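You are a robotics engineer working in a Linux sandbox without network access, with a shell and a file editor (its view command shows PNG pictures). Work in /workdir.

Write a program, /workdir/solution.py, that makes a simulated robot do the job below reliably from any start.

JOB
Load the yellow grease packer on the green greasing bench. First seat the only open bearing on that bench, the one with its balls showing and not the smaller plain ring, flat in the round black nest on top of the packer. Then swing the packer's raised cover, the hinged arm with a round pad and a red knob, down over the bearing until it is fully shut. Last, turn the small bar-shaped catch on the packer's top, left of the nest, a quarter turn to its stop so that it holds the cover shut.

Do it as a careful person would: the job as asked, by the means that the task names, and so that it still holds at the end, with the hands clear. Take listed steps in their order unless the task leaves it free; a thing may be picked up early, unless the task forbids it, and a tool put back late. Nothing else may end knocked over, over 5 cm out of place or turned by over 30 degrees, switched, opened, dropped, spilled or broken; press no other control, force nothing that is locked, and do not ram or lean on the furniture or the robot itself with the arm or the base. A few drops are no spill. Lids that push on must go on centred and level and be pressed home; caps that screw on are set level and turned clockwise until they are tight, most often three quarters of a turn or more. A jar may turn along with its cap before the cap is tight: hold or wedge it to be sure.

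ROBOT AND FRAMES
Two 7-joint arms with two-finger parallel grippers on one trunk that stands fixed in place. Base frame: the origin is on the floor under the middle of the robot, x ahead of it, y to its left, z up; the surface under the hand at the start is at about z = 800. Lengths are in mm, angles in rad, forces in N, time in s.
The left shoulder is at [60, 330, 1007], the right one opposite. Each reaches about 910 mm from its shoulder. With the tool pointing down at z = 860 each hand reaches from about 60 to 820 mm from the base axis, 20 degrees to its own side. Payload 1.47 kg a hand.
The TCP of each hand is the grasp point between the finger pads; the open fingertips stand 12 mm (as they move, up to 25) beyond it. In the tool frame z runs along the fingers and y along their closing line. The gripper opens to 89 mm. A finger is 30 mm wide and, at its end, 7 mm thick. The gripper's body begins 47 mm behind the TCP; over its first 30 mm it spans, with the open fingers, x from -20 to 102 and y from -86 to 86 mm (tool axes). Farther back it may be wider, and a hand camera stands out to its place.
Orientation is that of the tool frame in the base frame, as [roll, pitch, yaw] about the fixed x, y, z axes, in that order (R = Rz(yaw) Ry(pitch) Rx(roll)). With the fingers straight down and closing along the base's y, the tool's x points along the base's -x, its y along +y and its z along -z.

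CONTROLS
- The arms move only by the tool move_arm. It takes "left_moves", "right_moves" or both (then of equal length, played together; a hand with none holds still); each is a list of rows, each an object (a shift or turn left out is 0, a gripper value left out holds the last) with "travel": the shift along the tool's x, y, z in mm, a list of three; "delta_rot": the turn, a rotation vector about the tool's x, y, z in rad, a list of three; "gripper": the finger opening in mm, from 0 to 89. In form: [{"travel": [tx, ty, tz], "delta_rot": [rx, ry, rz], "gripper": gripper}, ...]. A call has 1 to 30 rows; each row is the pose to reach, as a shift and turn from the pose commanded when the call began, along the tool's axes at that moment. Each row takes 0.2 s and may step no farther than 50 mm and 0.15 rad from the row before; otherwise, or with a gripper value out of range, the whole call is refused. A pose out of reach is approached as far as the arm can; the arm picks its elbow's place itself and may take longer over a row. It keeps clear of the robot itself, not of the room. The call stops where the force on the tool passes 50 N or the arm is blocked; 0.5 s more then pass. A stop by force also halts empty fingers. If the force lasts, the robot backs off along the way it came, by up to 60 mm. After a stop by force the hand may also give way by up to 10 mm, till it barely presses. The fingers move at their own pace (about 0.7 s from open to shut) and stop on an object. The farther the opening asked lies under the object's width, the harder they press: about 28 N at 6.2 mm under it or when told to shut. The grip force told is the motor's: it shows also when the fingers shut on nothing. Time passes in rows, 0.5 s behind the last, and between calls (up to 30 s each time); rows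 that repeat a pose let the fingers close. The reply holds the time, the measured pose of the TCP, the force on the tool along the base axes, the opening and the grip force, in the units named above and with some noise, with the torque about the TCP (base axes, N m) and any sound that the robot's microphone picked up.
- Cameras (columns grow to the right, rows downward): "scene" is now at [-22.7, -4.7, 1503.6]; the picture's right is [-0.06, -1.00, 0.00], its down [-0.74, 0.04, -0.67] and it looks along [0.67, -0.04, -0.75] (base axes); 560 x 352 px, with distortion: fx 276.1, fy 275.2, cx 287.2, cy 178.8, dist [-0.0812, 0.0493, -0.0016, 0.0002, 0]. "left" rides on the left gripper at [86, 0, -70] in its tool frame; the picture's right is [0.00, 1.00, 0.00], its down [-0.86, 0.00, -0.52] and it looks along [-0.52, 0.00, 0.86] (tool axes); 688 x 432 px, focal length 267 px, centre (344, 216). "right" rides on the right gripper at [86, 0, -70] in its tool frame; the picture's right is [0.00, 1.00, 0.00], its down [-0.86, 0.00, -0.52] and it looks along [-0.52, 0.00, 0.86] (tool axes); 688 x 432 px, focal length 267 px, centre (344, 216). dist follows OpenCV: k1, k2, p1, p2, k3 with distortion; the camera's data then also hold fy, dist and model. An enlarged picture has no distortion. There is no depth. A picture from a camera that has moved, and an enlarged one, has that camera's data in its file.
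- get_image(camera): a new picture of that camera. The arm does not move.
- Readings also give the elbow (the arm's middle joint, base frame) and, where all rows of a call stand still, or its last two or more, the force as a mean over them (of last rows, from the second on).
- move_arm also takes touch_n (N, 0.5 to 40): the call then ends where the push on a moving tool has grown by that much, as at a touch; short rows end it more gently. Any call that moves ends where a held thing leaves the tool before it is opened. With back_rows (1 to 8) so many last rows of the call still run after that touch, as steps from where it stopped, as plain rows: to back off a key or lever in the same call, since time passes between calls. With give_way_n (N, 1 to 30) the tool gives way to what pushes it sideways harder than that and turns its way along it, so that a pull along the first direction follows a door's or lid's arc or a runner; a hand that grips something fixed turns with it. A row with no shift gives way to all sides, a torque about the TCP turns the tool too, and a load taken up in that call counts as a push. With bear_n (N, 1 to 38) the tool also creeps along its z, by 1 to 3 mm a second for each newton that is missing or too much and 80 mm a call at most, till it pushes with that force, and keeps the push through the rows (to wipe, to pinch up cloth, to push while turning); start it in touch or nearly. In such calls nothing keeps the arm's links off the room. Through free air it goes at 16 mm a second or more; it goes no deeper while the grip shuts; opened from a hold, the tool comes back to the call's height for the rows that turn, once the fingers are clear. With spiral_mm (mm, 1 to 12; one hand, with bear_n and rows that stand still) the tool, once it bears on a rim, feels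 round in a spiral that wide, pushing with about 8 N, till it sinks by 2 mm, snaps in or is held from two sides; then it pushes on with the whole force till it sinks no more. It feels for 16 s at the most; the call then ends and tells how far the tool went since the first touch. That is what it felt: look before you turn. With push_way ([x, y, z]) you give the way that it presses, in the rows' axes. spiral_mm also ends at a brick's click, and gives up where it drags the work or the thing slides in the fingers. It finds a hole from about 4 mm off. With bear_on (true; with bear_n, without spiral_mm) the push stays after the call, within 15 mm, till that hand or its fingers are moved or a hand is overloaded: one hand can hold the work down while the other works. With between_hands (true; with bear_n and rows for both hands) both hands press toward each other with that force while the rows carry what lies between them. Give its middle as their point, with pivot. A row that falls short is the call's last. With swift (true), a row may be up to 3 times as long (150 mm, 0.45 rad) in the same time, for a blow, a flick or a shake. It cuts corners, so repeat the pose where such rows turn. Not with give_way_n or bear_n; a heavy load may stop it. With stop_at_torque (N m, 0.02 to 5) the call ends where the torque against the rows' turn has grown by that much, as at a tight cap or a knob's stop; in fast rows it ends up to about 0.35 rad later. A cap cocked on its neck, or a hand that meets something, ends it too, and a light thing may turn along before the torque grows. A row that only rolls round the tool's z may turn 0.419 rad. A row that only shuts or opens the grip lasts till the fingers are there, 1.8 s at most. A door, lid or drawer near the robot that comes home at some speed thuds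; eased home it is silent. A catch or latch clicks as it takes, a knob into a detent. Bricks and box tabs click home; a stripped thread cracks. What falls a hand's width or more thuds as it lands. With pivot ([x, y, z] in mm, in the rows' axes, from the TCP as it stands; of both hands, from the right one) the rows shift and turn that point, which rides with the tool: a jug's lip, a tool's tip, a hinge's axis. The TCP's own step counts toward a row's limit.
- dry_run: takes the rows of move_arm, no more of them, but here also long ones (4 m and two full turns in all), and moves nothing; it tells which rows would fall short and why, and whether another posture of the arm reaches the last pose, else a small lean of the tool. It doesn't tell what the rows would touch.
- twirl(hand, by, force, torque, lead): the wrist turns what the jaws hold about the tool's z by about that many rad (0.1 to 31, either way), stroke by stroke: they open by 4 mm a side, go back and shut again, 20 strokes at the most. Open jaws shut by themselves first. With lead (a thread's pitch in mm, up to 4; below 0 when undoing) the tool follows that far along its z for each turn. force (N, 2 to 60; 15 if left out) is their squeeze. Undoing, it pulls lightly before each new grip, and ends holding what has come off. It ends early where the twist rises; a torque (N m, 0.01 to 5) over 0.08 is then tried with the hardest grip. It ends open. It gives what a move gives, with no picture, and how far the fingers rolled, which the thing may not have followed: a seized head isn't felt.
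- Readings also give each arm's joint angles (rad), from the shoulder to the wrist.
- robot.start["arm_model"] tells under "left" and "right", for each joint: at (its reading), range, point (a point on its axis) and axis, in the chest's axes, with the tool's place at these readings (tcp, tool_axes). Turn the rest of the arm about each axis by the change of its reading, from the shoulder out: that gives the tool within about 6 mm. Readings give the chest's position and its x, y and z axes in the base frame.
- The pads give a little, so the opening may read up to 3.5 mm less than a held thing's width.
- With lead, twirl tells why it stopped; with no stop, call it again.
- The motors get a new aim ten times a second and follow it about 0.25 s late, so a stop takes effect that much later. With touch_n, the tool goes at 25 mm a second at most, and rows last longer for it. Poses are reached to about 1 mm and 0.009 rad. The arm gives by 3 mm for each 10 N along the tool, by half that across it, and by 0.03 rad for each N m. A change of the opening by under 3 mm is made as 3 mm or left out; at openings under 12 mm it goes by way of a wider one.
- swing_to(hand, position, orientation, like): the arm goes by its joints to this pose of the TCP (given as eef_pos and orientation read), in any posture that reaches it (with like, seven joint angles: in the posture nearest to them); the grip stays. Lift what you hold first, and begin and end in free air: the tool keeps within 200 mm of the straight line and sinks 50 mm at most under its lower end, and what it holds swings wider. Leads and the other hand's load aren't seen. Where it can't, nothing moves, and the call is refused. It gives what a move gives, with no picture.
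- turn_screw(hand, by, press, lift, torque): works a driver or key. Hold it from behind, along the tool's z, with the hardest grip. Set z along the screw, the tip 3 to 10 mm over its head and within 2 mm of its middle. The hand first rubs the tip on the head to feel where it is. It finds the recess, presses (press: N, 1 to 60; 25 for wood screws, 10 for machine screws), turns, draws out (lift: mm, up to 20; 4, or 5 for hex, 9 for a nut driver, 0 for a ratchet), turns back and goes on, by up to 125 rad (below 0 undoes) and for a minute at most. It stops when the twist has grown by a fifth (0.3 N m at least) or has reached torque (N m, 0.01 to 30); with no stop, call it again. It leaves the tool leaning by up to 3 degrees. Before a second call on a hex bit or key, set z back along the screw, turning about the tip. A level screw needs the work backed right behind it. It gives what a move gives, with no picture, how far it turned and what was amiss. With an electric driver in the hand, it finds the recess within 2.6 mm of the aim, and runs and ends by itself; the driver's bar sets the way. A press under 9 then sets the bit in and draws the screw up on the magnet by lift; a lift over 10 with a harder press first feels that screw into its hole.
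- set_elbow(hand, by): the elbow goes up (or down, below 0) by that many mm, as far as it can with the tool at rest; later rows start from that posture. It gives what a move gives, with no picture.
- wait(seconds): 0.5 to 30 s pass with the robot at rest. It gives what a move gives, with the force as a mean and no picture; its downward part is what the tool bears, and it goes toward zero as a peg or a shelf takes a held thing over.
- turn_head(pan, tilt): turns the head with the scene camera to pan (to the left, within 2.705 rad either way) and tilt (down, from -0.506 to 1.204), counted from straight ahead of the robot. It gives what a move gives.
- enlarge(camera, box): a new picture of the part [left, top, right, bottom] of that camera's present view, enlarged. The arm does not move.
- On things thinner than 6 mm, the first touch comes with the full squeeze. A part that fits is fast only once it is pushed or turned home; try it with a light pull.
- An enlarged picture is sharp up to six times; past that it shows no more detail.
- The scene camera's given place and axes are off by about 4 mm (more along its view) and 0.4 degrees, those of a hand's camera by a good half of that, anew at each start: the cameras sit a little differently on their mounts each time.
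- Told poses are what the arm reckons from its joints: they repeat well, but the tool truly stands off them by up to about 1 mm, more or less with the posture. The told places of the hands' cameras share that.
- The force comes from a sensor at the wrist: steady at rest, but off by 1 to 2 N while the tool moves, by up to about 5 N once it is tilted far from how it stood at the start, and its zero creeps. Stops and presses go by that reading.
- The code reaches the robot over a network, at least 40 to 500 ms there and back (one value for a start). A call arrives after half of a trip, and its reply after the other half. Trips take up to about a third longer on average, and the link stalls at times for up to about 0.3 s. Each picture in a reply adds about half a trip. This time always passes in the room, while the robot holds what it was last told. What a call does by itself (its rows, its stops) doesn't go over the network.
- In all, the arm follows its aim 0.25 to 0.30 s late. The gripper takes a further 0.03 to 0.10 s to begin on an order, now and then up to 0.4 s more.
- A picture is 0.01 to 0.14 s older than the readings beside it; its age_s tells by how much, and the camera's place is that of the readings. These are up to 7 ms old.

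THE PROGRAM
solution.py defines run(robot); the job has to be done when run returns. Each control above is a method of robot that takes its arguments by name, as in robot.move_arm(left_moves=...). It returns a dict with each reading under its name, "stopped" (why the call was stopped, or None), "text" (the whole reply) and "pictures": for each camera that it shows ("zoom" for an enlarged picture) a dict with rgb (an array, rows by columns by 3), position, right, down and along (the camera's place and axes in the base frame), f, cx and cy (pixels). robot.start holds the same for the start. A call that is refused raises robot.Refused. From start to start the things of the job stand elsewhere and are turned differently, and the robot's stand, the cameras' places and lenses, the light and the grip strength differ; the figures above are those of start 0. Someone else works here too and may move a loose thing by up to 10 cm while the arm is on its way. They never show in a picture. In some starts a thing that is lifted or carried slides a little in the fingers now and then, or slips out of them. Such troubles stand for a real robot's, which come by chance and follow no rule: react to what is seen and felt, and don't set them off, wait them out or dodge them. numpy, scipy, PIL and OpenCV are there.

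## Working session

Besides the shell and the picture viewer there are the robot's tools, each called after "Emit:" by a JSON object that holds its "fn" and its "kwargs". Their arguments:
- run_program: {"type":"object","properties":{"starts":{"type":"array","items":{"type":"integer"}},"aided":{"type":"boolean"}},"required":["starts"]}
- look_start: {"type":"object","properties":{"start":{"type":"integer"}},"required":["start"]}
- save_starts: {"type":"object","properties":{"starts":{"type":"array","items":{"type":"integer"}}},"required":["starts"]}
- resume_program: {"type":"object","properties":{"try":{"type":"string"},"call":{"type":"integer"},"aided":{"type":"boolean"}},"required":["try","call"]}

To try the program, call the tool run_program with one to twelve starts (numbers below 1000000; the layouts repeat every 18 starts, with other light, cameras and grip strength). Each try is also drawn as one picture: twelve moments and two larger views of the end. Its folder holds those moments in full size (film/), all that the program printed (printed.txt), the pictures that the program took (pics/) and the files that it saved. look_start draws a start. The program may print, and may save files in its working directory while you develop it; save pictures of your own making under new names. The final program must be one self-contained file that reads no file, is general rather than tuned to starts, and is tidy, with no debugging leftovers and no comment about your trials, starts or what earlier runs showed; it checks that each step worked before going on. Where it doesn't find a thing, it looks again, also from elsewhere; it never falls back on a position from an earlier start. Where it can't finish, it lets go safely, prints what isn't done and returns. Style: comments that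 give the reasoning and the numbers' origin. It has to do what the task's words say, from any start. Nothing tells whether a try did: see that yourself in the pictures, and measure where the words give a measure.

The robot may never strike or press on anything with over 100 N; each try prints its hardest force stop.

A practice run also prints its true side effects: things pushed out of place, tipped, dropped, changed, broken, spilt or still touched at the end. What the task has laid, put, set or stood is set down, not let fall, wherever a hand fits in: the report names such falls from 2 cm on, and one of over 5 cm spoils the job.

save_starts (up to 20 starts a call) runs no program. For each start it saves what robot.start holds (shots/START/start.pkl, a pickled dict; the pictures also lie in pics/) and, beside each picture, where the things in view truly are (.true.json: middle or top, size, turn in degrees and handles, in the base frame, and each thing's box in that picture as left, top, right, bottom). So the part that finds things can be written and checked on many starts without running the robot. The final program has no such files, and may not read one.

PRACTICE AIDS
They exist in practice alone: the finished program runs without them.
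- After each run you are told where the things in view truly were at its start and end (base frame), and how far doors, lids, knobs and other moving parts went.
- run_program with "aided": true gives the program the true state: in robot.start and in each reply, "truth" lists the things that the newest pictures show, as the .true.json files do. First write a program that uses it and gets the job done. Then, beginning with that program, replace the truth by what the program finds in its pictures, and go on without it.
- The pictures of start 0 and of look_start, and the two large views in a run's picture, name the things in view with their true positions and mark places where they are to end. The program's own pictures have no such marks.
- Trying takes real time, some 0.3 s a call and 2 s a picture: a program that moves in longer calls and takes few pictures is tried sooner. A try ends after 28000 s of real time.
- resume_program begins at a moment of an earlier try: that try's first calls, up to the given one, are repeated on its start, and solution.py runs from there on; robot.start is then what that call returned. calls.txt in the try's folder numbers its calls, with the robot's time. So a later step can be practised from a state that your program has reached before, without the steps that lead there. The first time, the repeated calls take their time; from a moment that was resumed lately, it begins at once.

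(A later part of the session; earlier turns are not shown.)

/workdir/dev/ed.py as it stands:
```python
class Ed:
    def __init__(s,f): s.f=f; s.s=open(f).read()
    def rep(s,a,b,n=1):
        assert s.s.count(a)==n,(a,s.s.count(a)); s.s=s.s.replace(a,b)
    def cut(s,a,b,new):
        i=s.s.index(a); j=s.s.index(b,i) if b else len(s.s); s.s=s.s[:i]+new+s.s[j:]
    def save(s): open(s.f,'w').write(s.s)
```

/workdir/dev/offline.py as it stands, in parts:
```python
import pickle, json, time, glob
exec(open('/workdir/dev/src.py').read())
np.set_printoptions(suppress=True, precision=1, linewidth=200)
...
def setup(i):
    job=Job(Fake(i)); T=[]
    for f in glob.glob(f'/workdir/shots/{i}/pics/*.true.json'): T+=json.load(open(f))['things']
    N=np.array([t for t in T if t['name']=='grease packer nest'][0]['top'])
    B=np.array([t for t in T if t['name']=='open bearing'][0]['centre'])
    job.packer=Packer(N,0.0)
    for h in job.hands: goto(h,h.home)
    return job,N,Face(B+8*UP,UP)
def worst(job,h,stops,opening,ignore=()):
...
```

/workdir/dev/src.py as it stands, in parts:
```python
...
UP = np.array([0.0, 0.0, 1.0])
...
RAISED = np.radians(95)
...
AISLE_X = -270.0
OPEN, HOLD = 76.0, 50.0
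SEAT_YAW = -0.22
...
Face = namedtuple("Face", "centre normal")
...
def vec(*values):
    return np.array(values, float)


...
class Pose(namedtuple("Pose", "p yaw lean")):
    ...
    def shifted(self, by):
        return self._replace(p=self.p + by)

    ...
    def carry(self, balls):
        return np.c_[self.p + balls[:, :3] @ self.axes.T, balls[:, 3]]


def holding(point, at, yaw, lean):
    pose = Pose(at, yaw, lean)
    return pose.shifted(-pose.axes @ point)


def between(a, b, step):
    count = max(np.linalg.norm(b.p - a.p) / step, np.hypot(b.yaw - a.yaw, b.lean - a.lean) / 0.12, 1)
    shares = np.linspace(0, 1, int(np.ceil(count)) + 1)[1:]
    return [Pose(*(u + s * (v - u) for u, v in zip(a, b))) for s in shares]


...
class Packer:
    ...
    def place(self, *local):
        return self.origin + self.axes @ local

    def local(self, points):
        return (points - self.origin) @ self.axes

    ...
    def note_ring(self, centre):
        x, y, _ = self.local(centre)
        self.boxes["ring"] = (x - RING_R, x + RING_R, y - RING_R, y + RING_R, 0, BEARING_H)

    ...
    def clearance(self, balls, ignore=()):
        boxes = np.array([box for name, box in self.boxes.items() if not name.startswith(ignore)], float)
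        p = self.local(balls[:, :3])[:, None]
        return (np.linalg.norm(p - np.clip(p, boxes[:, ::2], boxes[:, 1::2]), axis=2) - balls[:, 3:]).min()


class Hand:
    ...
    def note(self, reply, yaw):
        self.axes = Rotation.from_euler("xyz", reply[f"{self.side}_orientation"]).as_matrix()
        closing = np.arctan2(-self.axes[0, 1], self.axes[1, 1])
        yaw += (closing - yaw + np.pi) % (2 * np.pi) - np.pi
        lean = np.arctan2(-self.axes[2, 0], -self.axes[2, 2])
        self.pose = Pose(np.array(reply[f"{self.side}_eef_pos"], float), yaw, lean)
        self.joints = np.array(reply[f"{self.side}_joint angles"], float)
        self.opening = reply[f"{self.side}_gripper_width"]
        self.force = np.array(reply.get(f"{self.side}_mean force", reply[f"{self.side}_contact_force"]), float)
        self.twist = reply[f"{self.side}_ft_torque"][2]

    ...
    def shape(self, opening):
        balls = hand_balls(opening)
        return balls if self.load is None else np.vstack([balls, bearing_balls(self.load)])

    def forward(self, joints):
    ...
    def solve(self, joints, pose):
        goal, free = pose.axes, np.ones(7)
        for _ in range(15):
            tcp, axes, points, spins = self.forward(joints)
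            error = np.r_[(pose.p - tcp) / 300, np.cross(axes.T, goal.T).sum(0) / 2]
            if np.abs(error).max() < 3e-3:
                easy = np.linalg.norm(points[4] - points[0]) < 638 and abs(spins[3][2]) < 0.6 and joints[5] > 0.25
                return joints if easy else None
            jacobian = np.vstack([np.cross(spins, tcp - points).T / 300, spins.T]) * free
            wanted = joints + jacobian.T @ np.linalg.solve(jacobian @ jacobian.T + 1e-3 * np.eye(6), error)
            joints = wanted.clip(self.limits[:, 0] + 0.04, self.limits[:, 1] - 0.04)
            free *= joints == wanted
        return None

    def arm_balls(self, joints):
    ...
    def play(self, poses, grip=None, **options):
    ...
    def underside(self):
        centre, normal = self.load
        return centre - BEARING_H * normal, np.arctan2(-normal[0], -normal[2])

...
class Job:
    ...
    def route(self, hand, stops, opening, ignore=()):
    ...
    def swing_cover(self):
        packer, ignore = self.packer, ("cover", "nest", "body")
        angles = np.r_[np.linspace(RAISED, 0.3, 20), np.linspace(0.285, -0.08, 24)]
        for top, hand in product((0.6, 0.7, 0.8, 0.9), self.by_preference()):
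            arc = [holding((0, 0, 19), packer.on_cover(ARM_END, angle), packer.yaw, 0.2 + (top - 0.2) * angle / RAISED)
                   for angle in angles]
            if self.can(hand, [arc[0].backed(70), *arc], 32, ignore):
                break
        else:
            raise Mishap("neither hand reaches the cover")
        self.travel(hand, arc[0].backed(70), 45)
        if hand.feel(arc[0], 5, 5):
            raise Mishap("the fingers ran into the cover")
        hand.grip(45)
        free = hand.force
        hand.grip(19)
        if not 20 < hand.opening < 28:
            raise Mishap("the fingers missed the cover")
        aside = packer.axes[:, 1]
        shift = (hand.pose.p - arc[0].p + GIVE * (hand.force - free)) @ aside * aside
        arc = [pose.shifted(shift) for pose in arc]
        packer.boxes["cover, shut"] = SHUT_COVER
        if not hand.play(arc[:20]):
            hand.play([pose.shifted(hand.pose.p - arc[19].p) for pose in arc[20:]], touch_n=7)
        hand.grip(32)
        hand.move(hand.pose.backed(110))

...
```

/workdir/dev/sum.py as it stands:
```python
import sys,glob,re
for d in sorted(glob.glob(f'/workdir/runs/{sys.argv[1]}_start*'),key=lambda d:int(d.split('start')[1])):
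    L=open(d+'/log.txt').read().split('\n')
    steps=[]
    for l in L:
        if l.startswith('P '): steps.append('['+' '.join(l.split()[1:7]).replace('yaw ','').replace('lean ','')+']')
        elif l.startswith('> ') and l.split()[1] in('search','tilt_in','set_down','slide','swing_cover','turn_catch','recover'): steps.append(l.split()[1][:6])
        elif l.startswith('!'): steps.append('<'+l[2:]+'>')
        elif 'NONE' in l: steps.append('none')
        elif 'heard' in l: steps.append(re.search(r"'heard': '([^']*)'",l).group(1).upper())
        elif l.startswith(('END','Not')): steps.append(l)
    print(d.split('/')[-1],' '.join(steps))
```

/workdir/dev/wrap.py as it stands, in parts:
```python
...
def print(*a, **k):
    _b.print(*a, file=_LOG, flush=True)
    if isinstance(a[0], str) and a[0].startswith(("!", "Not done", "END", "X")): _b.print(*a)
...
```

```bash
cd /workdir && python3 dev/sum.py 021 && python3 dev/sum.py 022 && python3 dev/sum.py 020 && cat dev/exp_x.py && cat runs/021_start5/log.txt | cut -c1-220 | head -90
```

```text
021_start3 search [seat right -0.15 0.00] tilt_i swing_ turn_c CLICK END t 109.9
021_start4 search [seat right -0.15 0.00] tilt_i swing_ THUD turn_c CLICK END t 119.0
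021_start5 search none [relay left -0.15 0.20] set_do [relay left -0.15 0.20] set_do [seat left -0.15 0.00] tilt_i swing_ turn_c CLICK END t 168.3
021_start6 search [relay right 0.15 0.60] set_do none [seat right -0.15 0.00] tilt_i swing_ THUD turn_c CLICK END t 133.6
021_start8 search [seat right -0.15 0.00] tilt_i swing_ THUD turn_c CLICK END t 108.9
021_start9 search [seat right -0.75 0.00] tilt_i swing_ turn_c CLICK END t 115.5
022_start10 search [seat right -0.15 0.00] tilt_i swing_ turn_c CLICK END t 98.8
022_start11 search [seat left -0.15 0.00] tilt_i swing_ turn_c CLICK END t 100.8
022_start12 search [seat left -0.16 0.00] tilt_i swing_ turn_c CLICK END t 96.4
022_start13 search [seat right -0.15 0.00] tilt_i swing_ THUD turn_c CLICK END t 113.4
022_start14 search [seat right -0.15 0.00] tilt_i swing_ turn_c CLICK END t 112.0
022_start17 search [seat left -0.45 0.00] tilt_i set_do [seat left -0.15 0.00] tilt_i swing_ turn_c CLICK END t 171.6
020_start0 search [seat left -0.14 0.00] tilt_i swing_ turn_c CLICK END t 104.2
020_start2 search [seat right 0.31 0.00] tilt_i swing_ turn_c CLICK END t 118.4
020_start5 search none [relay left -0.15 0.20] none <advance: the bearing is no longer where it was> recove search none none [relay left -0.15 0.20] none <advance: the bearing is no longer where it was> recove search none [relay left -0.15 0.20] none <advance: the bearing is no longer where it was> recove search [relay left -0.15 0.20] none <advance: the bearing is no longer where it was> recove search none none none [relay left -0.15 0.20] none <advance: the bearing is no longer where it was> recove search [relay left -0.15 0.20] none <advance: the bearing is no longer where it was> recove Not done: seating the bearing, shutting the cover, turning the catch (the bearing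 is no longer where it was). END t 126.7
020_start6 search [relay right 0.15 0.60] none <advance: the bearing is no longer where it was> recove search [relay right 0.00 0.60] none <advance: the bearing is no longer where it was> recove search [relay right 0.00 0.60] none <advance: the bearing is no longer where it was> recove search [relay right 0.00 0.60] none <advance: the bearing is no longer where it was> recove search [relay right 0.00 0.60] none <advance: the bearing is no longer where it was> recove search [relay right 0.00 0.60] none <advance: the bearing is no longer where it was> recove Not done: seating the bearing, shutting the cover, turning the catch (the bearing is no longer where it was). END t 113.8
020_start7 search none [slide right 0.30 0.50] slide [relay left 0.15 0.40] set_do [seat left -0.15 0.00] <seat: the bearing slipped out of the fingers> <advance: the bearing slipped out of the fingers> recove search [seat left -0.15 0.00] tilt_i swing_ turn_c CLICK END t 171.6
020_start16 search [relay left 0.15 0.40] set_do [seat left -0.15 0.00] tilt_i swing_ turn_c CLICK END t 111.2

def run(robot):
    job = _resume(robot, 5, (613.5, -23.8, 874.2), 0.0, "left"); h = job.left
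    _, _, P, S = h.forward(h.joints)
    print("X", h.joints.tolist(), "elbow axis z", S[3][2], "wrist", np.linalg.norm(P[4] - P[0]), "elbow", P[3], _S["rep"]["left_elbow"], "arm clearance", job.packer.clearance(h.arm_balls(h.joints)), h.forward(h.joints)[0] - h.pose.p)
> find_packer #None t0
   #1 t2.4 l n8 [ 270.   419.9 1180.1] [-0.0, -2.24] F [0.4 0.1 0.1] w 88.9 j3,7 -0.407 -2.1   
   #2 t5.6 r n11 [ 269.7 -419.9 1179.6] [0.0, 2.24] F [0.2 0.4 0.1] w 88.9 j3,7 -0.339 -2.222   
N find_packer [609. -24. 876.] yaw 0.00 [] err [-6.  1.  0.]
> search #4 t7
V #7 bearing NONE around [ 746.5 -481.5  816. ] [0.29, 0.29, 0.33, 0.26, 0.32, 0.31, 0.31, 0.34, 0.34] truth [451. 377. 808.] 0
V #8 bearing [454.3 379.5 810. ] n [-0.006, 0.007] [0.71, 0.67, 0.71, 0.67, 0.69, 0.6, 0.59, 0.66, 0.68] d922 err [ 3.4  2.4 -6. ] tilt 0
R ring [-240.  335.]
> measure_nest #8 t9
   #9 t19.0 l n17 [560.  -46.9 994.1] [0.0, 2.92] F [ 0.1 -0.2  0. ] w 75.9 j3,7 -0.339 -2.81   
   #11 t22.4 l n5 [614.2 -24.9 933.8] [-0.0, 2.92] F [ 0.2  0.2 -0.1] w 75.9 j3,7 -0.3 -2.897   
N measure_nest [613.5 -23.8 874.2] yaw -0.23 [0.66, 1.0] err [-1.5  1.2 -1.8]
> advance #12 t22
P relay left yaw -0.15 lean 0.20 [-162.2  402.9   29.2] cpu 2.2
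   #13 t31.1 l n24 [343.7 382.  916.7] [0.2, 2.99] F [ 0.4 -0.3  0.2] w 75.9 j3,7 -0.792 -2.929   
   #14 t33.0 l n4 [435.8 383.3 917.5] [0.2, 2.99] F [0.  0.4 0. ] w 75.9 j3,7 -0.997 -2.93   
V #16 bearing [450.5 378.2 813.8] n [-0.018, 0.002] [0.87] d193 err [-0.4  1.2 -2.2] tilt 0
R ring [-246.1  336.3]
   #17 t36.0 l n2 [442.6 379.3 858.9] [0.2, 2.99] F [ 0.2 -0.1  0. ] w 75.9 j3,7 -1.236 -2.869   
V #18 bearing [450.6 378.2 814.8] n [-0.004, -0.002] [0.9] d143 err [-0.4  1.3 -1.2] tilt 0
   #19 t39.0 l n7 [450.2 378.1 829.3] [0.2, 2.99] F [0.3 0.3 0.1] w 75.9 j3,7 -1.442 -2.829 {'touch_n': 5}  
> pick_up #19 t39
   #20 t41.0 l n3 [450.1 378.  829.4] [0.2, 2.99] F [ 0.3 -0.7  0.1] w 60.7 j3,7 -1.442 -2.829   
   #21 t42.4 l n2 [442.8 379.2 860.2] [0.2, 2.99] F [ 0.1  0.  -2. ] w 60.7 j3,7 -1.255 -2.845   
> set_down #21 t42
V #22 bearing [444.8 379.9 846.2] n [-0.008, 0.007] [0.84] d120 err [ 0.9  0.8 -1.8] tilt 0
   #23 t47.1 l n14 [443.2 378.8 829.4] [0.2, 2.99] F [ 0.1 -0.2 -1.8] w 60.5 j3,7 -1.401 -2.824 {'touch_n': 3} stopped in row 13 (left hand): the force on the tool changed by as much as was asked; the commanded pose now 
   #24 t48.9 l n3 [443.3 378.9 829.5] [0.2, 2.99] F [0.4 0.  0. ] w 75.9 j3,7 -1.401 -2.824   
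   #25 t51.2 l n3 [426.1 382.3 916.8] [0.2, 2.99] F [ 0.2 -0.1 -0.2] w 75.9 j3,7 -1.018 -2.878   
> advance #25 t51
P relay left yaw -0.15 lean 0.20 [-171.3  403.    29.2] cpu 0.1
   #26 t52.5 l n1 [426.2 383.3 917.9] [0.2, 2.99] F [ 0.2 -0.2 -0.2] w 75.9 j3,7 -1.016 -2.88   
V #28 bearing [443.9 379.9 813.7] n [-0.016, 0.003] [0.91] d195 err [ 0.   0.8 -2.3] tilt 0
R ring [-246.2  336.5]
   #29 t55.5 l n2 [436.4 380.7 858. ] [0.2, 2.98] F [ 0.3 -0.1  0.3] w 75.9 j3,7 -1.229 -2.854   
V #30 bearing [443.7 379.9 814.6] n [-0.003, -0.004] [0.93] d142 err [-0.3  0.9 -1.4] tilt 0
   #31 t58.3 l n6 [443.1 380.6 829.4] [0.2, 2.99] F [ 0.2 -0.1  0. ] w 75.9 j3,7 -1.403 -2.854 {'touch_n': 5}  
> pick_up #31 t58
   #32 t60.3 l n3 [443.2 380.4 829.8] [0.2, 2.99] F [ 0.9 -0.2  0.7] w 60.5 j3,7 -1.401 -2.854   
   #33 t61.7 l n2 [436.2 380.9 860.7] [0.2, 2.99] F [ 0.1  0.  -2. ] w 58.7 j3,7 -1.218 -2.859   
> set_down #33 t62
V #34 bearing [436.8 382.5 844.5] n [-0.02, -0.018] [0.82] d120 err [ 0.9  0.6 -2.5] tilt 1
   #35 t66.2 l n11 [303.8 155.3 859.7] [0.19, 2.92] F [ 0.2  0.  -2.2] w 58.7 j3,7 -0.6 -2.218   
   #36 t69.7 l n13 [304.5 155.7 830.6] [0.19, 2.92] F [-0.1 -0.2 -1.9] w 58.7 j3,7 -0.648 -2.199 {'touch_n': 3} stopped in row 13 (left hand): the force on the tool changed by as much as was asked; the commanded pose now
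   #37 t71.4 l n3 [304.8 155.5 830.8] [0.18, 2.92] F [ 0.1 -0.1  0.1] w 75.7 j3,7 -0.649 -2.208   
   #38 t73.0 l n3 [287.8 159.7 918.8] [0.18, 2.92] F [ 0.1  0.4 -0.1] w 75.7 j3,7 -0.482 -2.251   
> advance #38 t73
P seat left yaw -0.15 lean 0.00 [-309.3  179.7   29. ] cpu 0.1
   #39 t74.4 l n2 [306.  156.3 918.9] [0.0, 2.99] F [ 0.3 -0.1  0.4] w 75.7 j3,7 -0.611 -2.332   
V #41 bearing [302.7 156.7 814.1] n [-0.012, 0.002] [0.93] d194 err [-1.2  0.7 -1.9] tilt 0
R ring [-246.9  335.9]
   #42 t77.3 l n2 [302.  157.4 859.3] [-0.0, 2.99] F [ 0.4  0.1 -0.1] w 75.7 j3,7 -0.688 -2.337   
V #43 bearing [302.7 156.7 814.6] n [-0.008, -0.003] [0.96] d144 err [-1.2  0.7 -1.4] tilt 0
   #44 t80.3 l n7 [302.8 156.5 828.5] [-0.0, 2.99] F [ 0.2  0.1 -0.2] w 75.7 j3,7 -0.742 -2.354 {'touch_n': 5}  
> pick_up #44 t80
   #45 t82.1 l n3 [303.  156.4 828.8] [-0.0, 2.99] F [ 0.2 -0.9  0.2] w 59.2 j3,7 -0.74 -2.353   
   #46 t83.4 l n2 [302.4 157.  861.4] [-0.0, 2.99] F [ 0.1 -0.1 -1.9] w 59.2 j3,7 -0.695 -2.323   
> seat #46 t83
   #47 t87.6 l n12 [493.3 -58.5 859.6] [0.0, 2.92] F [-0.1  0.3 -1.7] w 59.2 j3,7 -0.705 -2.909   
   #48 t89.2 l n3 [493.9 -58.8 923. ] [0.0, 2.92] F [ 0.3  0.1 -1.8] w 59.2 j3,7 -0.719 -2.866   
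   #49 t91.7 l n8 [613.7 -23.4 920.5] [0.0, 2.92] F [ 0.   0.1 -1.6] w 58.7 j3,7 -0.681 -3.033   
V #50 bearing [614.1 -22.7 900.2] n [-0.009, 0.005] [0.56, 0.86] d125 err [-0.8  0.3 -1.8] tilt 0
> tilt_in #50 t92
   #51 t95.2 l n2 [611.9 -24.5 917.9] [0.14, 2.92] F [ 0.   0.2 -2.1] w 58.7 j3,7 -0.726 -3.032   
   #52 t96.3 l n1 [610.3 -24.1 917.8] [0.16, 2.92] F [ 0.3  0.2 -2.2] w 58.7 j3,7 -0.731 -3.033   
   #53 t98.3 l n5 [610.3 -24.2 911.6] [0.15, 2.92] F [ 0.1  0.1 -2.2] w 58.7 j3,7 -0.721 -3.035 {'touch_n': 2.5}  
   #54 t101.0 l n12 [608.5 -23.7 912. ] [0.15, 2.92] F [ 0.9 -0.5 -2.1] w 58.7 j3,7 -0.724 -3.028 {'touch_n': 3} stopped in row 9 (left hand): the force on the tool changed by as much as was asked; the commanded pose now
   #55 t103.5 l n8 [613.7 -24.8 907.2] [-0.0, 2.92] F [ 1.3 -0.6 -1.3] w 58.7 j3,7 -0.651 -3.023 {'touch_n': 8}  
   #56 t105.7 l n6 [614.2 -25.  902.3] [-0.01, 2.92] F [-1.5  0.9  3.6] w 58.7 j3,7 -0.644 -3.023 {'touch_n': 7}  
V #57 bearing [614.8 -24.  881.8] n [-0.026, 0.01] [0.83] d126 err [-0.   0.9 -2.2] tilt 0
   #58 t108.6 l n3 [614.  -24.9 902.3] [-0.01, 2.92] F [-0.1 -0.3  0.1] w 75.7 j3,7 -0.644 -3.021   
   #59 t109.8 l n1 [613.2 -23.4 931.4] [-0.0, 2.92] F [ 0.3 -0.1 -0.1] w 75.7 j3,7 -0.641 -3.014   
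V #60 bearing [613.4 -23.6 883.2] n [-0.013, 0.003] [0.88] d147 err [-1.5  1.3 -0.8] tilt 0
> swing_cover #60 t110
   #61 t113.4 l n9 [ 693.9  -24.5 1147.1] [0.6, 3.14] F [-0.3  0.2 -1. ] w 44.9 j3,7 -0.876 -2.73   
   #62 t117.1 l n14 [ 733.4  -24.2 1091.8] [0.6, 3.14] F [-0.1  0.2 -0.1] w 44.9 j3,7 -0.805 -2.744 {'touch_n': 5}  
   #63 t118.7 l n3 [ 733.3  -24.2 1091.8] [0.6, 3.14] F [-0.1  0.6 -0.3] w 44.9 j3,7 -0.805 -2.744   
   #64 t120.4 l n3 [ 732.9  -25.1 1092.1] [0.6, 3.14] F [ 0.6 -2.3 -0.1] w 24.0 j3,7 -0.805 -2.744   
   #65 t125.4 l n20 [552.  -25.1 968.7] [0.28, 3.14] F [ 3.3 -7.   0.2] w 24.0 j3,7 -0.92 -2.639   
   #66 t130.3 l n24 [545.4 -24.9 925.3] [0.2, -3.14] F [ 2.  -4.3  0. ] w 24.0 j3,7 -0.827 -2.684 {'touch_n': 7} stopped in row 20 (left hand): the force on the tool changed by as much as was asked; the commanded pose no
   #67 t132.9 l n3 [545.4 -24.9 925.3] [0.2, -3.14] F [-0.3  0.   0. ] w 31.9 j3,7 -0.826 -2.684   
   #68 t134.7 l n4 [ 523.8  -23.7 1032.7] [0.19, 3.13] F [ 0.1 -0.4 -0.7] w 31.9 j3,7 -0.901 -2.609   
> check_cover #68 t135
   #69 t136.2 l n2 [543.7 -23.6 998.7] [-0.0, 3.14] F [ 0.1 -0.2  0. ] w 0.0 j3,7 -0.784 -2.735   
   #71 t140.6 l n15 [543.1 -23.9 964.9] [-0.0, 3.14] F [ 0.1 -0.1  0.2] w 0.0 j3,7 -0.759 -2.745 {'touch_n': 4} stopped in row 14 (left hand): the force on the tool changed by as much as was asked; the commanded pose now
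   #72 t141.9 l n2 [ 543.1  -23.5 1013.7] [0.0, 3.14] F [ 0.2 -0.2 -0.7] w 0.0 j3,7 -0.75 -2.717   
> turn_catch #72 t142
   #73 t143.3 l n2 [579.5  29.5 997.6] [-0.0, 3.14] F [-0.3  0.   0. ] w 29.9 j3,7 -0.775 -2.841   
   #74 t146.2 l n10 [578.6  29.3 951.5] [0.0, 3.13] F [ 0.1 -0.2 -0.1] w 29.9 j3,7 -0.747 -2.859 {'touch_n': 5}  
   #75 t147.8 l n3 [578.6  29.3 951.8] [0.0, 3.13] F [ 0.1 -0.1 -0.2] w 29.9 j3,7 -0.747 -2.859   
```

```bash
cd /workdir && cat > /tmp/t5.py <<'EOF'
exec(open('/workdir/dev/offline.py').read())
job,N,B=setup(5); h=job.left
h.joints=np.array([1.054,-0.607,-1.257,2.616,-0.836,0.705,-2.847])
tcp,ax,P,S=h.forward(h.joints)
h.pose=Pose(vec(442.8,379.2,860.2),-0.15,0.2); h.axes=h.pose.axes
print(tcp,S[3][2])
job.packer.note_ring(job.packer.place(-246,336,16))
h.load=Face(vec(3,0,13),UP@h.axes)
foot,level=h.underside()
def trace(stops):
    pose,j=h.pose,h.joints
    for st in stops:
        for row in between(pose,st,20):
            goal=row.axes; free=np.ones(7)
            for _ in range(15):
                tcp,axes,points,spins=h.forward(j)
                error=np.r_[(row.p-tcp)/300,np.cross(axes.T,goal.T).sum(0)/2]
                if np.abs(error).max()<3e-3: break
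                J=np.vstack([np.cross(spins,tcp-points).T/300,spins.T])*free
                w=j+J.T@np.linalg.solve(J@J.T+1e-3*np.eye(6),error); j=w.clip(h.limits[:,0]+.04,h.limits[:,1]-.04); free*=j==w
            print(row.p,round(np.abs(error).max(),4),'w',round(np.linalg.norm(points[4]-points[0])),'e',round(spins[3][2],2),j.round(2).tolist(), 'clr', round(job.packer.clearance(row.carry(h.shape(OPEN)))), round(job.packer.clearance(h.arm_balls(j))))
        pose=st
down=holding(foot,job.packer.place(-310,180,0),SEAT_YAW,level)
trace([down.shifted(28*UP)])
print(h.limits)
for x,y in product((-230,-310),(0,90,-90,180)):
    down=holding(foot,job.packer.place(x,y,0),SEAT_YAW,level)
    print(x,y,job.route(h,[down.shifted(28*UP),down],OPEN)[0], worst(job,h,[down.shifted(28*UP)],OPEN))
EOF
python3 /tmp/t5.py
```

```text
[443.  379.4 860.1] -0.5426174918404381
[433.  363.2 860. ] 0.0022 w 282 e -0.54 [1.02, -0.62, -1.2, 2.66, -0.84, 0.71, -2.8] clr 9 46
[423.2 347.2 859.8] 0.0021 w 271 e -0.54 [1.0, -0.63, -1.14, 2.69, -0.85, 0.71, -2.76] clr 4 50
[413.3 331.1 859.6] 0.0022 w 261 e -0.53 [0.99, -0.64, -1.09, 2.73, -0.85, 0.72, -2.72] clr 11 57
[403.5 315.1 859.4] 0.0022 w 252 e -0.53 [0.98, -0.66, -1.04, 2.76, -0.85, 0.72, -2.67] clr 14 66
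[393.7 299.1 859.2] 0.0022 w 243 e -0.52 [0.98, -0.67, -0.99, 2.79, -0.85, 0.73, -2.63] clr 14 75
[383.9 283.1 859. ] 0.0022 w 235 e -0.51 [0.98, -0.68, -0.95, 2.82, -0.84, 0.73, -2.58] clr 14 85
[374.1 267.1 858.8] 0.0021 w 228 e -0.5 [0.99, -0.69, -0.9, 2.84, -0.84, 0.73, -2.53] clr 13 97
[364.3 251.  858.6] 0.0021 w 222 e -0.49 [1.01, -0.7, -0.86, 2.86, -0.82, 0.73, -2.49] clr 19 110
[354.4 235.  858.4] 0.0019 w 217 e -0.47 [1.03, -0.7, -0.82, 2.88, -0.81, 0.74, -2.44] clr 26 125
[344.6 219.  858.2] 0.0017 w 213 e -0.45 [1.06, -0.7, -0.78, 2.89, -0.79, 0.73, -2.39] clr 36 131
[334.8 203.  858. ] 0.0016 w 211 e -0.43 [1.09, -0.69, -0.74, 2.9, -0.77, 0.73, -2.34] clr 50 136
[325.  187.  857.7] 0.0018 w 209 e -0.4 [1.12, -0.68, -0.7, 2.9, -0.75, 0.73, -2.29] clr 66 142
[315.2 170.9 857.5] 0.0019 w 209 e -0.38 [1.16, -0.66, -0.66, 2.91, -0.73, 0.72, -2.24] clr 82 149
[305.3 154.9 857.3] 0.0021 w 210 e -0.35 [1.2, -0.64, -0.63, 2.9, -0.71, 0.71, -2.19] clr 98 158
[[-3.1  3.1]
 [-2.   2.1]
 [-3.1  3.1]
 [-0.1  3.2]
 [-3.1  3.1]
 [-1.7  3.1]
 [-3.1  3.1]]
-230 0 0.0 (np.float64(-12.0), 'freezer handle', 'hand', 3, array([437., 341., 860.]))
-230 90 0.0 (np.float64(-10.8), 'freezer handle', 'hand', 3, array([436., 340., 860.]))
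-230 -90 0.0 (np.float64(-13.3), 'freezer handle', 'hand', 3, array([438., 340., 860.]))
-230 180 0.0 (np.float64(-7.9), 'freezer handle', 'hand', 3, array([433., 342., 860.]))
-310 0 0.0 (np.float64(-4.9), 'freezer handle', 'hand', 3, array([430., 342., 860.]))
-310 90 0.0 (np.float64(-1.7), 'freezer handle', 'hand', 3, array([428., 344., 860.]))
-310 -90 0.0 (np.float64(-7.2), 'freezer handle', 'hand', 3, array([432., 341., 860.]))
-310 180 3.5021035031483514 (np.float64(3.5), 'freezer handle', 'hand', 3, array([423., 347., 860.]))
```

```bash
cd /workdir && cat >> /tmp/t5.py <<'EOF'
print('aisle')
down=holding(foot,job.packer.place(-230,0,0),SEAT_YAW,level).shifted(28*UP)
ia=lambda pose: pose.shifted(min(0, AISLE_X - job.packer.local(pose.p)[0]) * job.packer.axes[:, 0])
trace([ia(h.pose),ia(down),down])
EOF
python3 /tmp/t5.py | sed -n '/aisle/,$p'
```

```text
aisle
[423.2 379.2 860.2] 0.0 w 276 e -0.56 [0.96, -0.66, -1.18, 2.68, -0.86, 0.73, -2.83] clr 27 61
[403.7 379.2 860.2] 0.0 w 259 e -0.59 [0.87, -0.72, -1.12, 2.74, -0.89, 0.76, -2.83] clr 26 77
[384.1 379.2 860.2] 0.0 w 242 e -0.62 [0.78, -0.79, -1.06, 2.8, -0.91, 0.8, -2.83] clr 26 95
[364.6 379.2 860.2] 0.0 w 224 e -0.64 [0.7, -0.86, -1.02, 2.85, -0.92, 0.84, -2.84] clr 26 113
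[345.  379.2 860.2] 0.0 w 207 e -0.67 [0.62, -0.94, -0.97, 2.91, -0.92, 0.89, -2.85] clr 26 131
[345.  359.9 860.1] 0.0024 w 202 e -0.65 [0.65, -0.93, -0.94, 2.93, -0.9, 0.88, -2.8] clr 16 127
[345.  340.7 859.9] 0.0025 w 199 e -0.62 [0.69, -0.91, -0.9, 2.94, -0.89, 0.86, -2.74] clr 15 124
[345.  321.4 859.8] 0.0025 w 198 e -0.59 [0.73, -0.89, -0.87, 2.94, -0.87, 0.84, -2.68] clr 14 123
[345.  302.2 859.7] 0.0024 w 198 e -0.56 [0.78, -0.86, -0.84, 2.94, -0.85, 0.82, -2.62] clr 14 123
[345.  282.9 859.5] 0.0024 w 199 e -0.53 [0.83, -0.82, -0.81, 2.94, -0.83, 0.8, -2.57] clr 14 124
[345.  263.7 859.4] 0.0024 w 202 e -0.5 [0.89, -0.78, -0.78, 2.93, -0.8, 0.77, -2.51] clr 14 127
[345.  244.4 859.2] 0.0023 w 206 e -0.46 [0.94, -0.74, -0.75, 2.92, -0.78, 0.75, -2.46] clr 24 131
[345.  225.2 859.1] 0.0023 w 211 e -0.42 [1.0, -0.69, -0.73, 2.9, -0.76, 0.72, -2.41] clr 32 135
[345.  205.9 859. ] 0.0023 w 217 e -0.39 [1.05, -0.63, -0.71, 2.88, -0.73, 0.7, -2.36] clr 47 131
[345.  186.7 858.8] 0.0022 w 224 e -0.35 [1.1, -0.58, -0.69, 2.85, -0.7, 0.67, -2.32] clr 63 128
[345.  167.4 858.7] 0.0022 w 233 e -0.31 [1.16, -0.53, -0.68, 2.83, -0.67, 0.65, -2.29] clr 80 129
[345.  148.2 858.6] 0.0022 w 242 e -0.28 [1.21, -0.47, -0.66, 2.79, -0.63, 0.63, -2.26] clr 97 131
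[345.  128.9 858.4] 0.0022 w 252 e -0.24 [1.25, -0.41, -0.65, 2.76, -0.6, 0.61, -2.24] clr 115 137
[345.  109.7 858.3] 0.0021 w 262 e -0.21 [1.3, -0.36, -0.65, 2.72, -0.56, 0.6, -2.22] clr 133 144
[345.   90.4 858.2] 0.0022 w 274 e -0.18 [1.34, -0.3, -0.64, 2.68, -0.52, 0.58, -2.21] clr 150 153
[345.   71.2 858. ] 0.0022 w 286 e -0.14 [1.39, -0.24, -0.63, 2.64, -0.47, 0.57, -2.21] clr 146 156
[345.   51.9 857.9] 0.0023 w 298 e -0.11 [1.42, -0.19, -0.63, 2.6, -0.42, 0.57, -2.21] clr 144 161
[345.   32.7 857.7] 0.0024 w 311 e -0.08 [1.46, -0.13, -0.62, 2.55, -0.37, 0.56, -2.22] clr 144 168
[345.   13.4 857.6] 0.0026 w 324 e -0.04 [1.49, -0.08, -0.62, 2.51, -0.31, 0.56, -2.23] clr 144 177
[345.   -5.8 857.5] 0.0028 w 338 e -0.01 [1.51, -0.02, -0.61, 2.45, -0.26, 0.56, -2.25] clr 147 186
[345.  -25.1 857.3] 0.0 w 353 e 0.02 [1.53, 0.04, -0.59, 2.4, -0.21, 0.57, -2.26] clr 152 197
[358.4 -25.1 857.3] 0.0007 w 360 e 0.04 [1.51, 0.06, -0.6, 2.37, -0.17, 0.57, -2.31] clr 139 190
[371.9 -25.1 857.3] 0.0006 w 368 e 0.05 [1.49, 0.09, -0.61, 2.35, -0.13, 0.57, -2.37] clr 127 183
[385.3 -25.1 857.3] 0.0005 w 376 e 0.07 [1.47, 0.12, -0.61, 2.32, -0.09, 0.57, -2.42] clr 115 176
```

```bash
cd /workdir && grep -h "n24.*touch_n': 7" runs/02[012]_*/log.txt | sed -E 's/.*n24 (\[[^]]*\]).*F (\[[^]]*\]).*(stopped in row [0-9]+).*(\{.heard.*)?/\1 \2 \3/' ; grep -h "n24.*touch_n': 7" runs/02[012]_*/log.txt | grep -c heard;  grep -h -B1 "n24.*touch_n': 7" runs/02[012]_*/log.txt | grep " n20 " | cut -c1-100
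```

```text
[546.3 -25.3 923. ] [3.1 0.7 0.3] stopped in row 22
[496.   25.4 925.4] [3.3 0.  0.1] stopped in row 20
[548.7 -24.7 927.4] [ 2.7 -2.2  0. ] stopped in row 19
[551.6 -25.  926.9] [2.6 0.7 0.4] stopped in row 19
[547.9 -75.1 925.5] [ 0.7 -0.8  1.4] stopped in row 20
[600.5 -24.9 926.8] [2.7 0.  0.4] stopped in row 20
[545.4 -24.9 925.3] [ 2.  -4.3  0. ] stopped in row 20
[599.5 -23.8 926.2] [ 3.6  1.1 -0.7] stopped in row 20
[546.  -25.1 925.1] [2.9 0.3 0.6] stopped in row 20
[548.7  25.7 926.9] [ 0.5  2.7 -0.2] stopped in row 20
[497.9 -24.5 926.5] [ 3.7 -0.5  0.3] stopped in row 20
[546.1  25.3 924.8] [ 2.8 -5.   0.4] stopped in row 21
[542.6 -26.3 924.2] [ 1.2 -0.7  0.1] stopped in row 20
[547.7 -74.3 926.6] [ 1.6 -2.9  0.3] stopped in row 19
[496.1 -25.5 924.4] [ 0.1 -3.3  0.8] stopped in row 19
[548.2 -24.8 926.6] [2.4 0.  0.4] stopped in row 20
4
   #37 t61.2 l n20 [552.3 -25.3 971.4] [0.27, -3.14] F [0.5 1.7 0.4] w 24.1 j3,7 -0.325 -2.436   
   #49 t76.1 l n20 [502.4  25.4 971.2] [0.27, -3.14] F [ 0.  -2.7  0.1] w 24.1 j3,7 -0.705 -2.405   
   #37 t68.0 r n20 [554.8 -24.6 969.4] [0.28, -3.14] F [ 2.5 -3.4  0.4] w 24.1 j3,7 -0.543 -2.538   
   #77 t134.9 l n20 [558.  -25.1 968.9] [0.28, -3.14] F [1.8 1.5 0.5] w 24.1 j3,7 -0.368 -2.45   
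   #38 t63.8 r n20 [553.6 -74.6 969. ] [0.28, -3.14] F [-1.6 -0.5  0.3] w 23.9 j3,7 -0.284 -2.536   
   #38 t68.9 r n20 [606.5 -24.7 968.9] [0.3, -3.14] F [3.5 1.  0.8] w 24.0 j3,7 -0.805 -2.752   
   #65 t125.4 l n20 [552.  -25.1 968.7] [0.28, 3.14] F [ 3.3 -7.   0.2] w 24.0 j3,7 -0.92 -2.639   
   #51 t85.8 r n20 [605.3 -24.  968.5] [0.3, -3.14] F [ 4.4  1.  -0.4] w 24.1 j3,7 -0.438 -2.606   
   #38 t62.3 r n20 [552.2 -24.9 970.8] [0.28, -3.14] F [-0.6  0.2 -0.1] w 24.0 j3,7 -0.55 -2.532   
   #38 t66.4 r n20 [554.7  25.7 970.2] [0.29, -3.14] F [ 4.6  5.8 -0.3] w 24.1 j3,7 0.007 -2.34   
   #38 t56.0 r n20 [504.9 -24.6 970.7] [0.28, -3.14] F [ 2.7 -1.2  0.1] w 23.9 j3,7 0.037 -2.358   
   #38 t59.9 l n20 [552.8  25.5 970.6] [0.28, -3.14] F [ 3.4 -6.6  0.1] w 24.0 j3,7 -0.74 -2.581   
   #38 t61.3 l n20 [548.5 -26.1 970.2] [0.27, 3.14] F [-0.9  0.3  0.1] w 23.9 j3,7 -0.531 -2.498   
   #38 t66.0 r n20 [554.2 -74.6 969.7] [0.28, 3.14] F [ 2.9 -2.1  0.1] w 24.0 j3,7 -0.559 -2.578   
   #38 t65.2 r n20 [501.3 -25.5 968.2] [0.28, -3.14] F [-1.1 -2.6  0.2] w 24.1 j3,7 -0.199 -2.358   
   #64 t123.9 l n20 [554.6 -24.8 970.4] [0.28, -3.14] F [ 3.2 -1.1  0.5] w 24.0 j3,7 -0.283 -2.423  
```

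```bash
cd /workdir && python3 - <<'EOF'
import sys; sys.path.insert(0,'dev')
from ed import Ed
e=Ed('dev/src.py')
e.rep("angles = np.r_[np.linspace(RAISED, 0.3, 20), np.linspace(0.285, -0.08, 24)]","angles = np.r_[np.linspace(RAISED, 0.13, 24), np.linspace(0.12, -0.07, 24)]")
e.rep("""        if not hand.play(arc[:20]):
            hand.play([pose.shifted(hand.pose.p - arc[19].p) for pose in arc[20:]], touch_n=7)""","""        if not hand.play(arc[:24]):
            hand.play([pose.shifted(hand.pose.p - arc[23].p) for pose in arc[24:]], touch_n=7)""")
e.rep("""        self.joints = np.array(reply[f"{self.side}_joint angles"], float)
""","""        self.joints = np.array(reply[f"{self.side}_joint angles"], float)
        self.swing_limit = max(0.6, abs(self.forward(self.joints)[3][3, 2]) + 0.25)
""")
e.rep("""                easy = np.linalg.norm(points[4] - points[0]) < 638 and abs(spins[3][2]) < 0.6 and joints[5] > 0.25
                return joints if easy else None""","""                easy = np.linalg.norm(points[4] - points[0]) < 638 and abs(spins[3, 2]) < self.swing_limit
                return joints if easy and joints[5] > 0.25 else None""")
e.save()
EOF
cat dev/src.py dev/wrap.py > solution.py && python3 -c "import ast;ast.parse(open('/workdir/solution.py').read())"
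```

```text
(no output)
```

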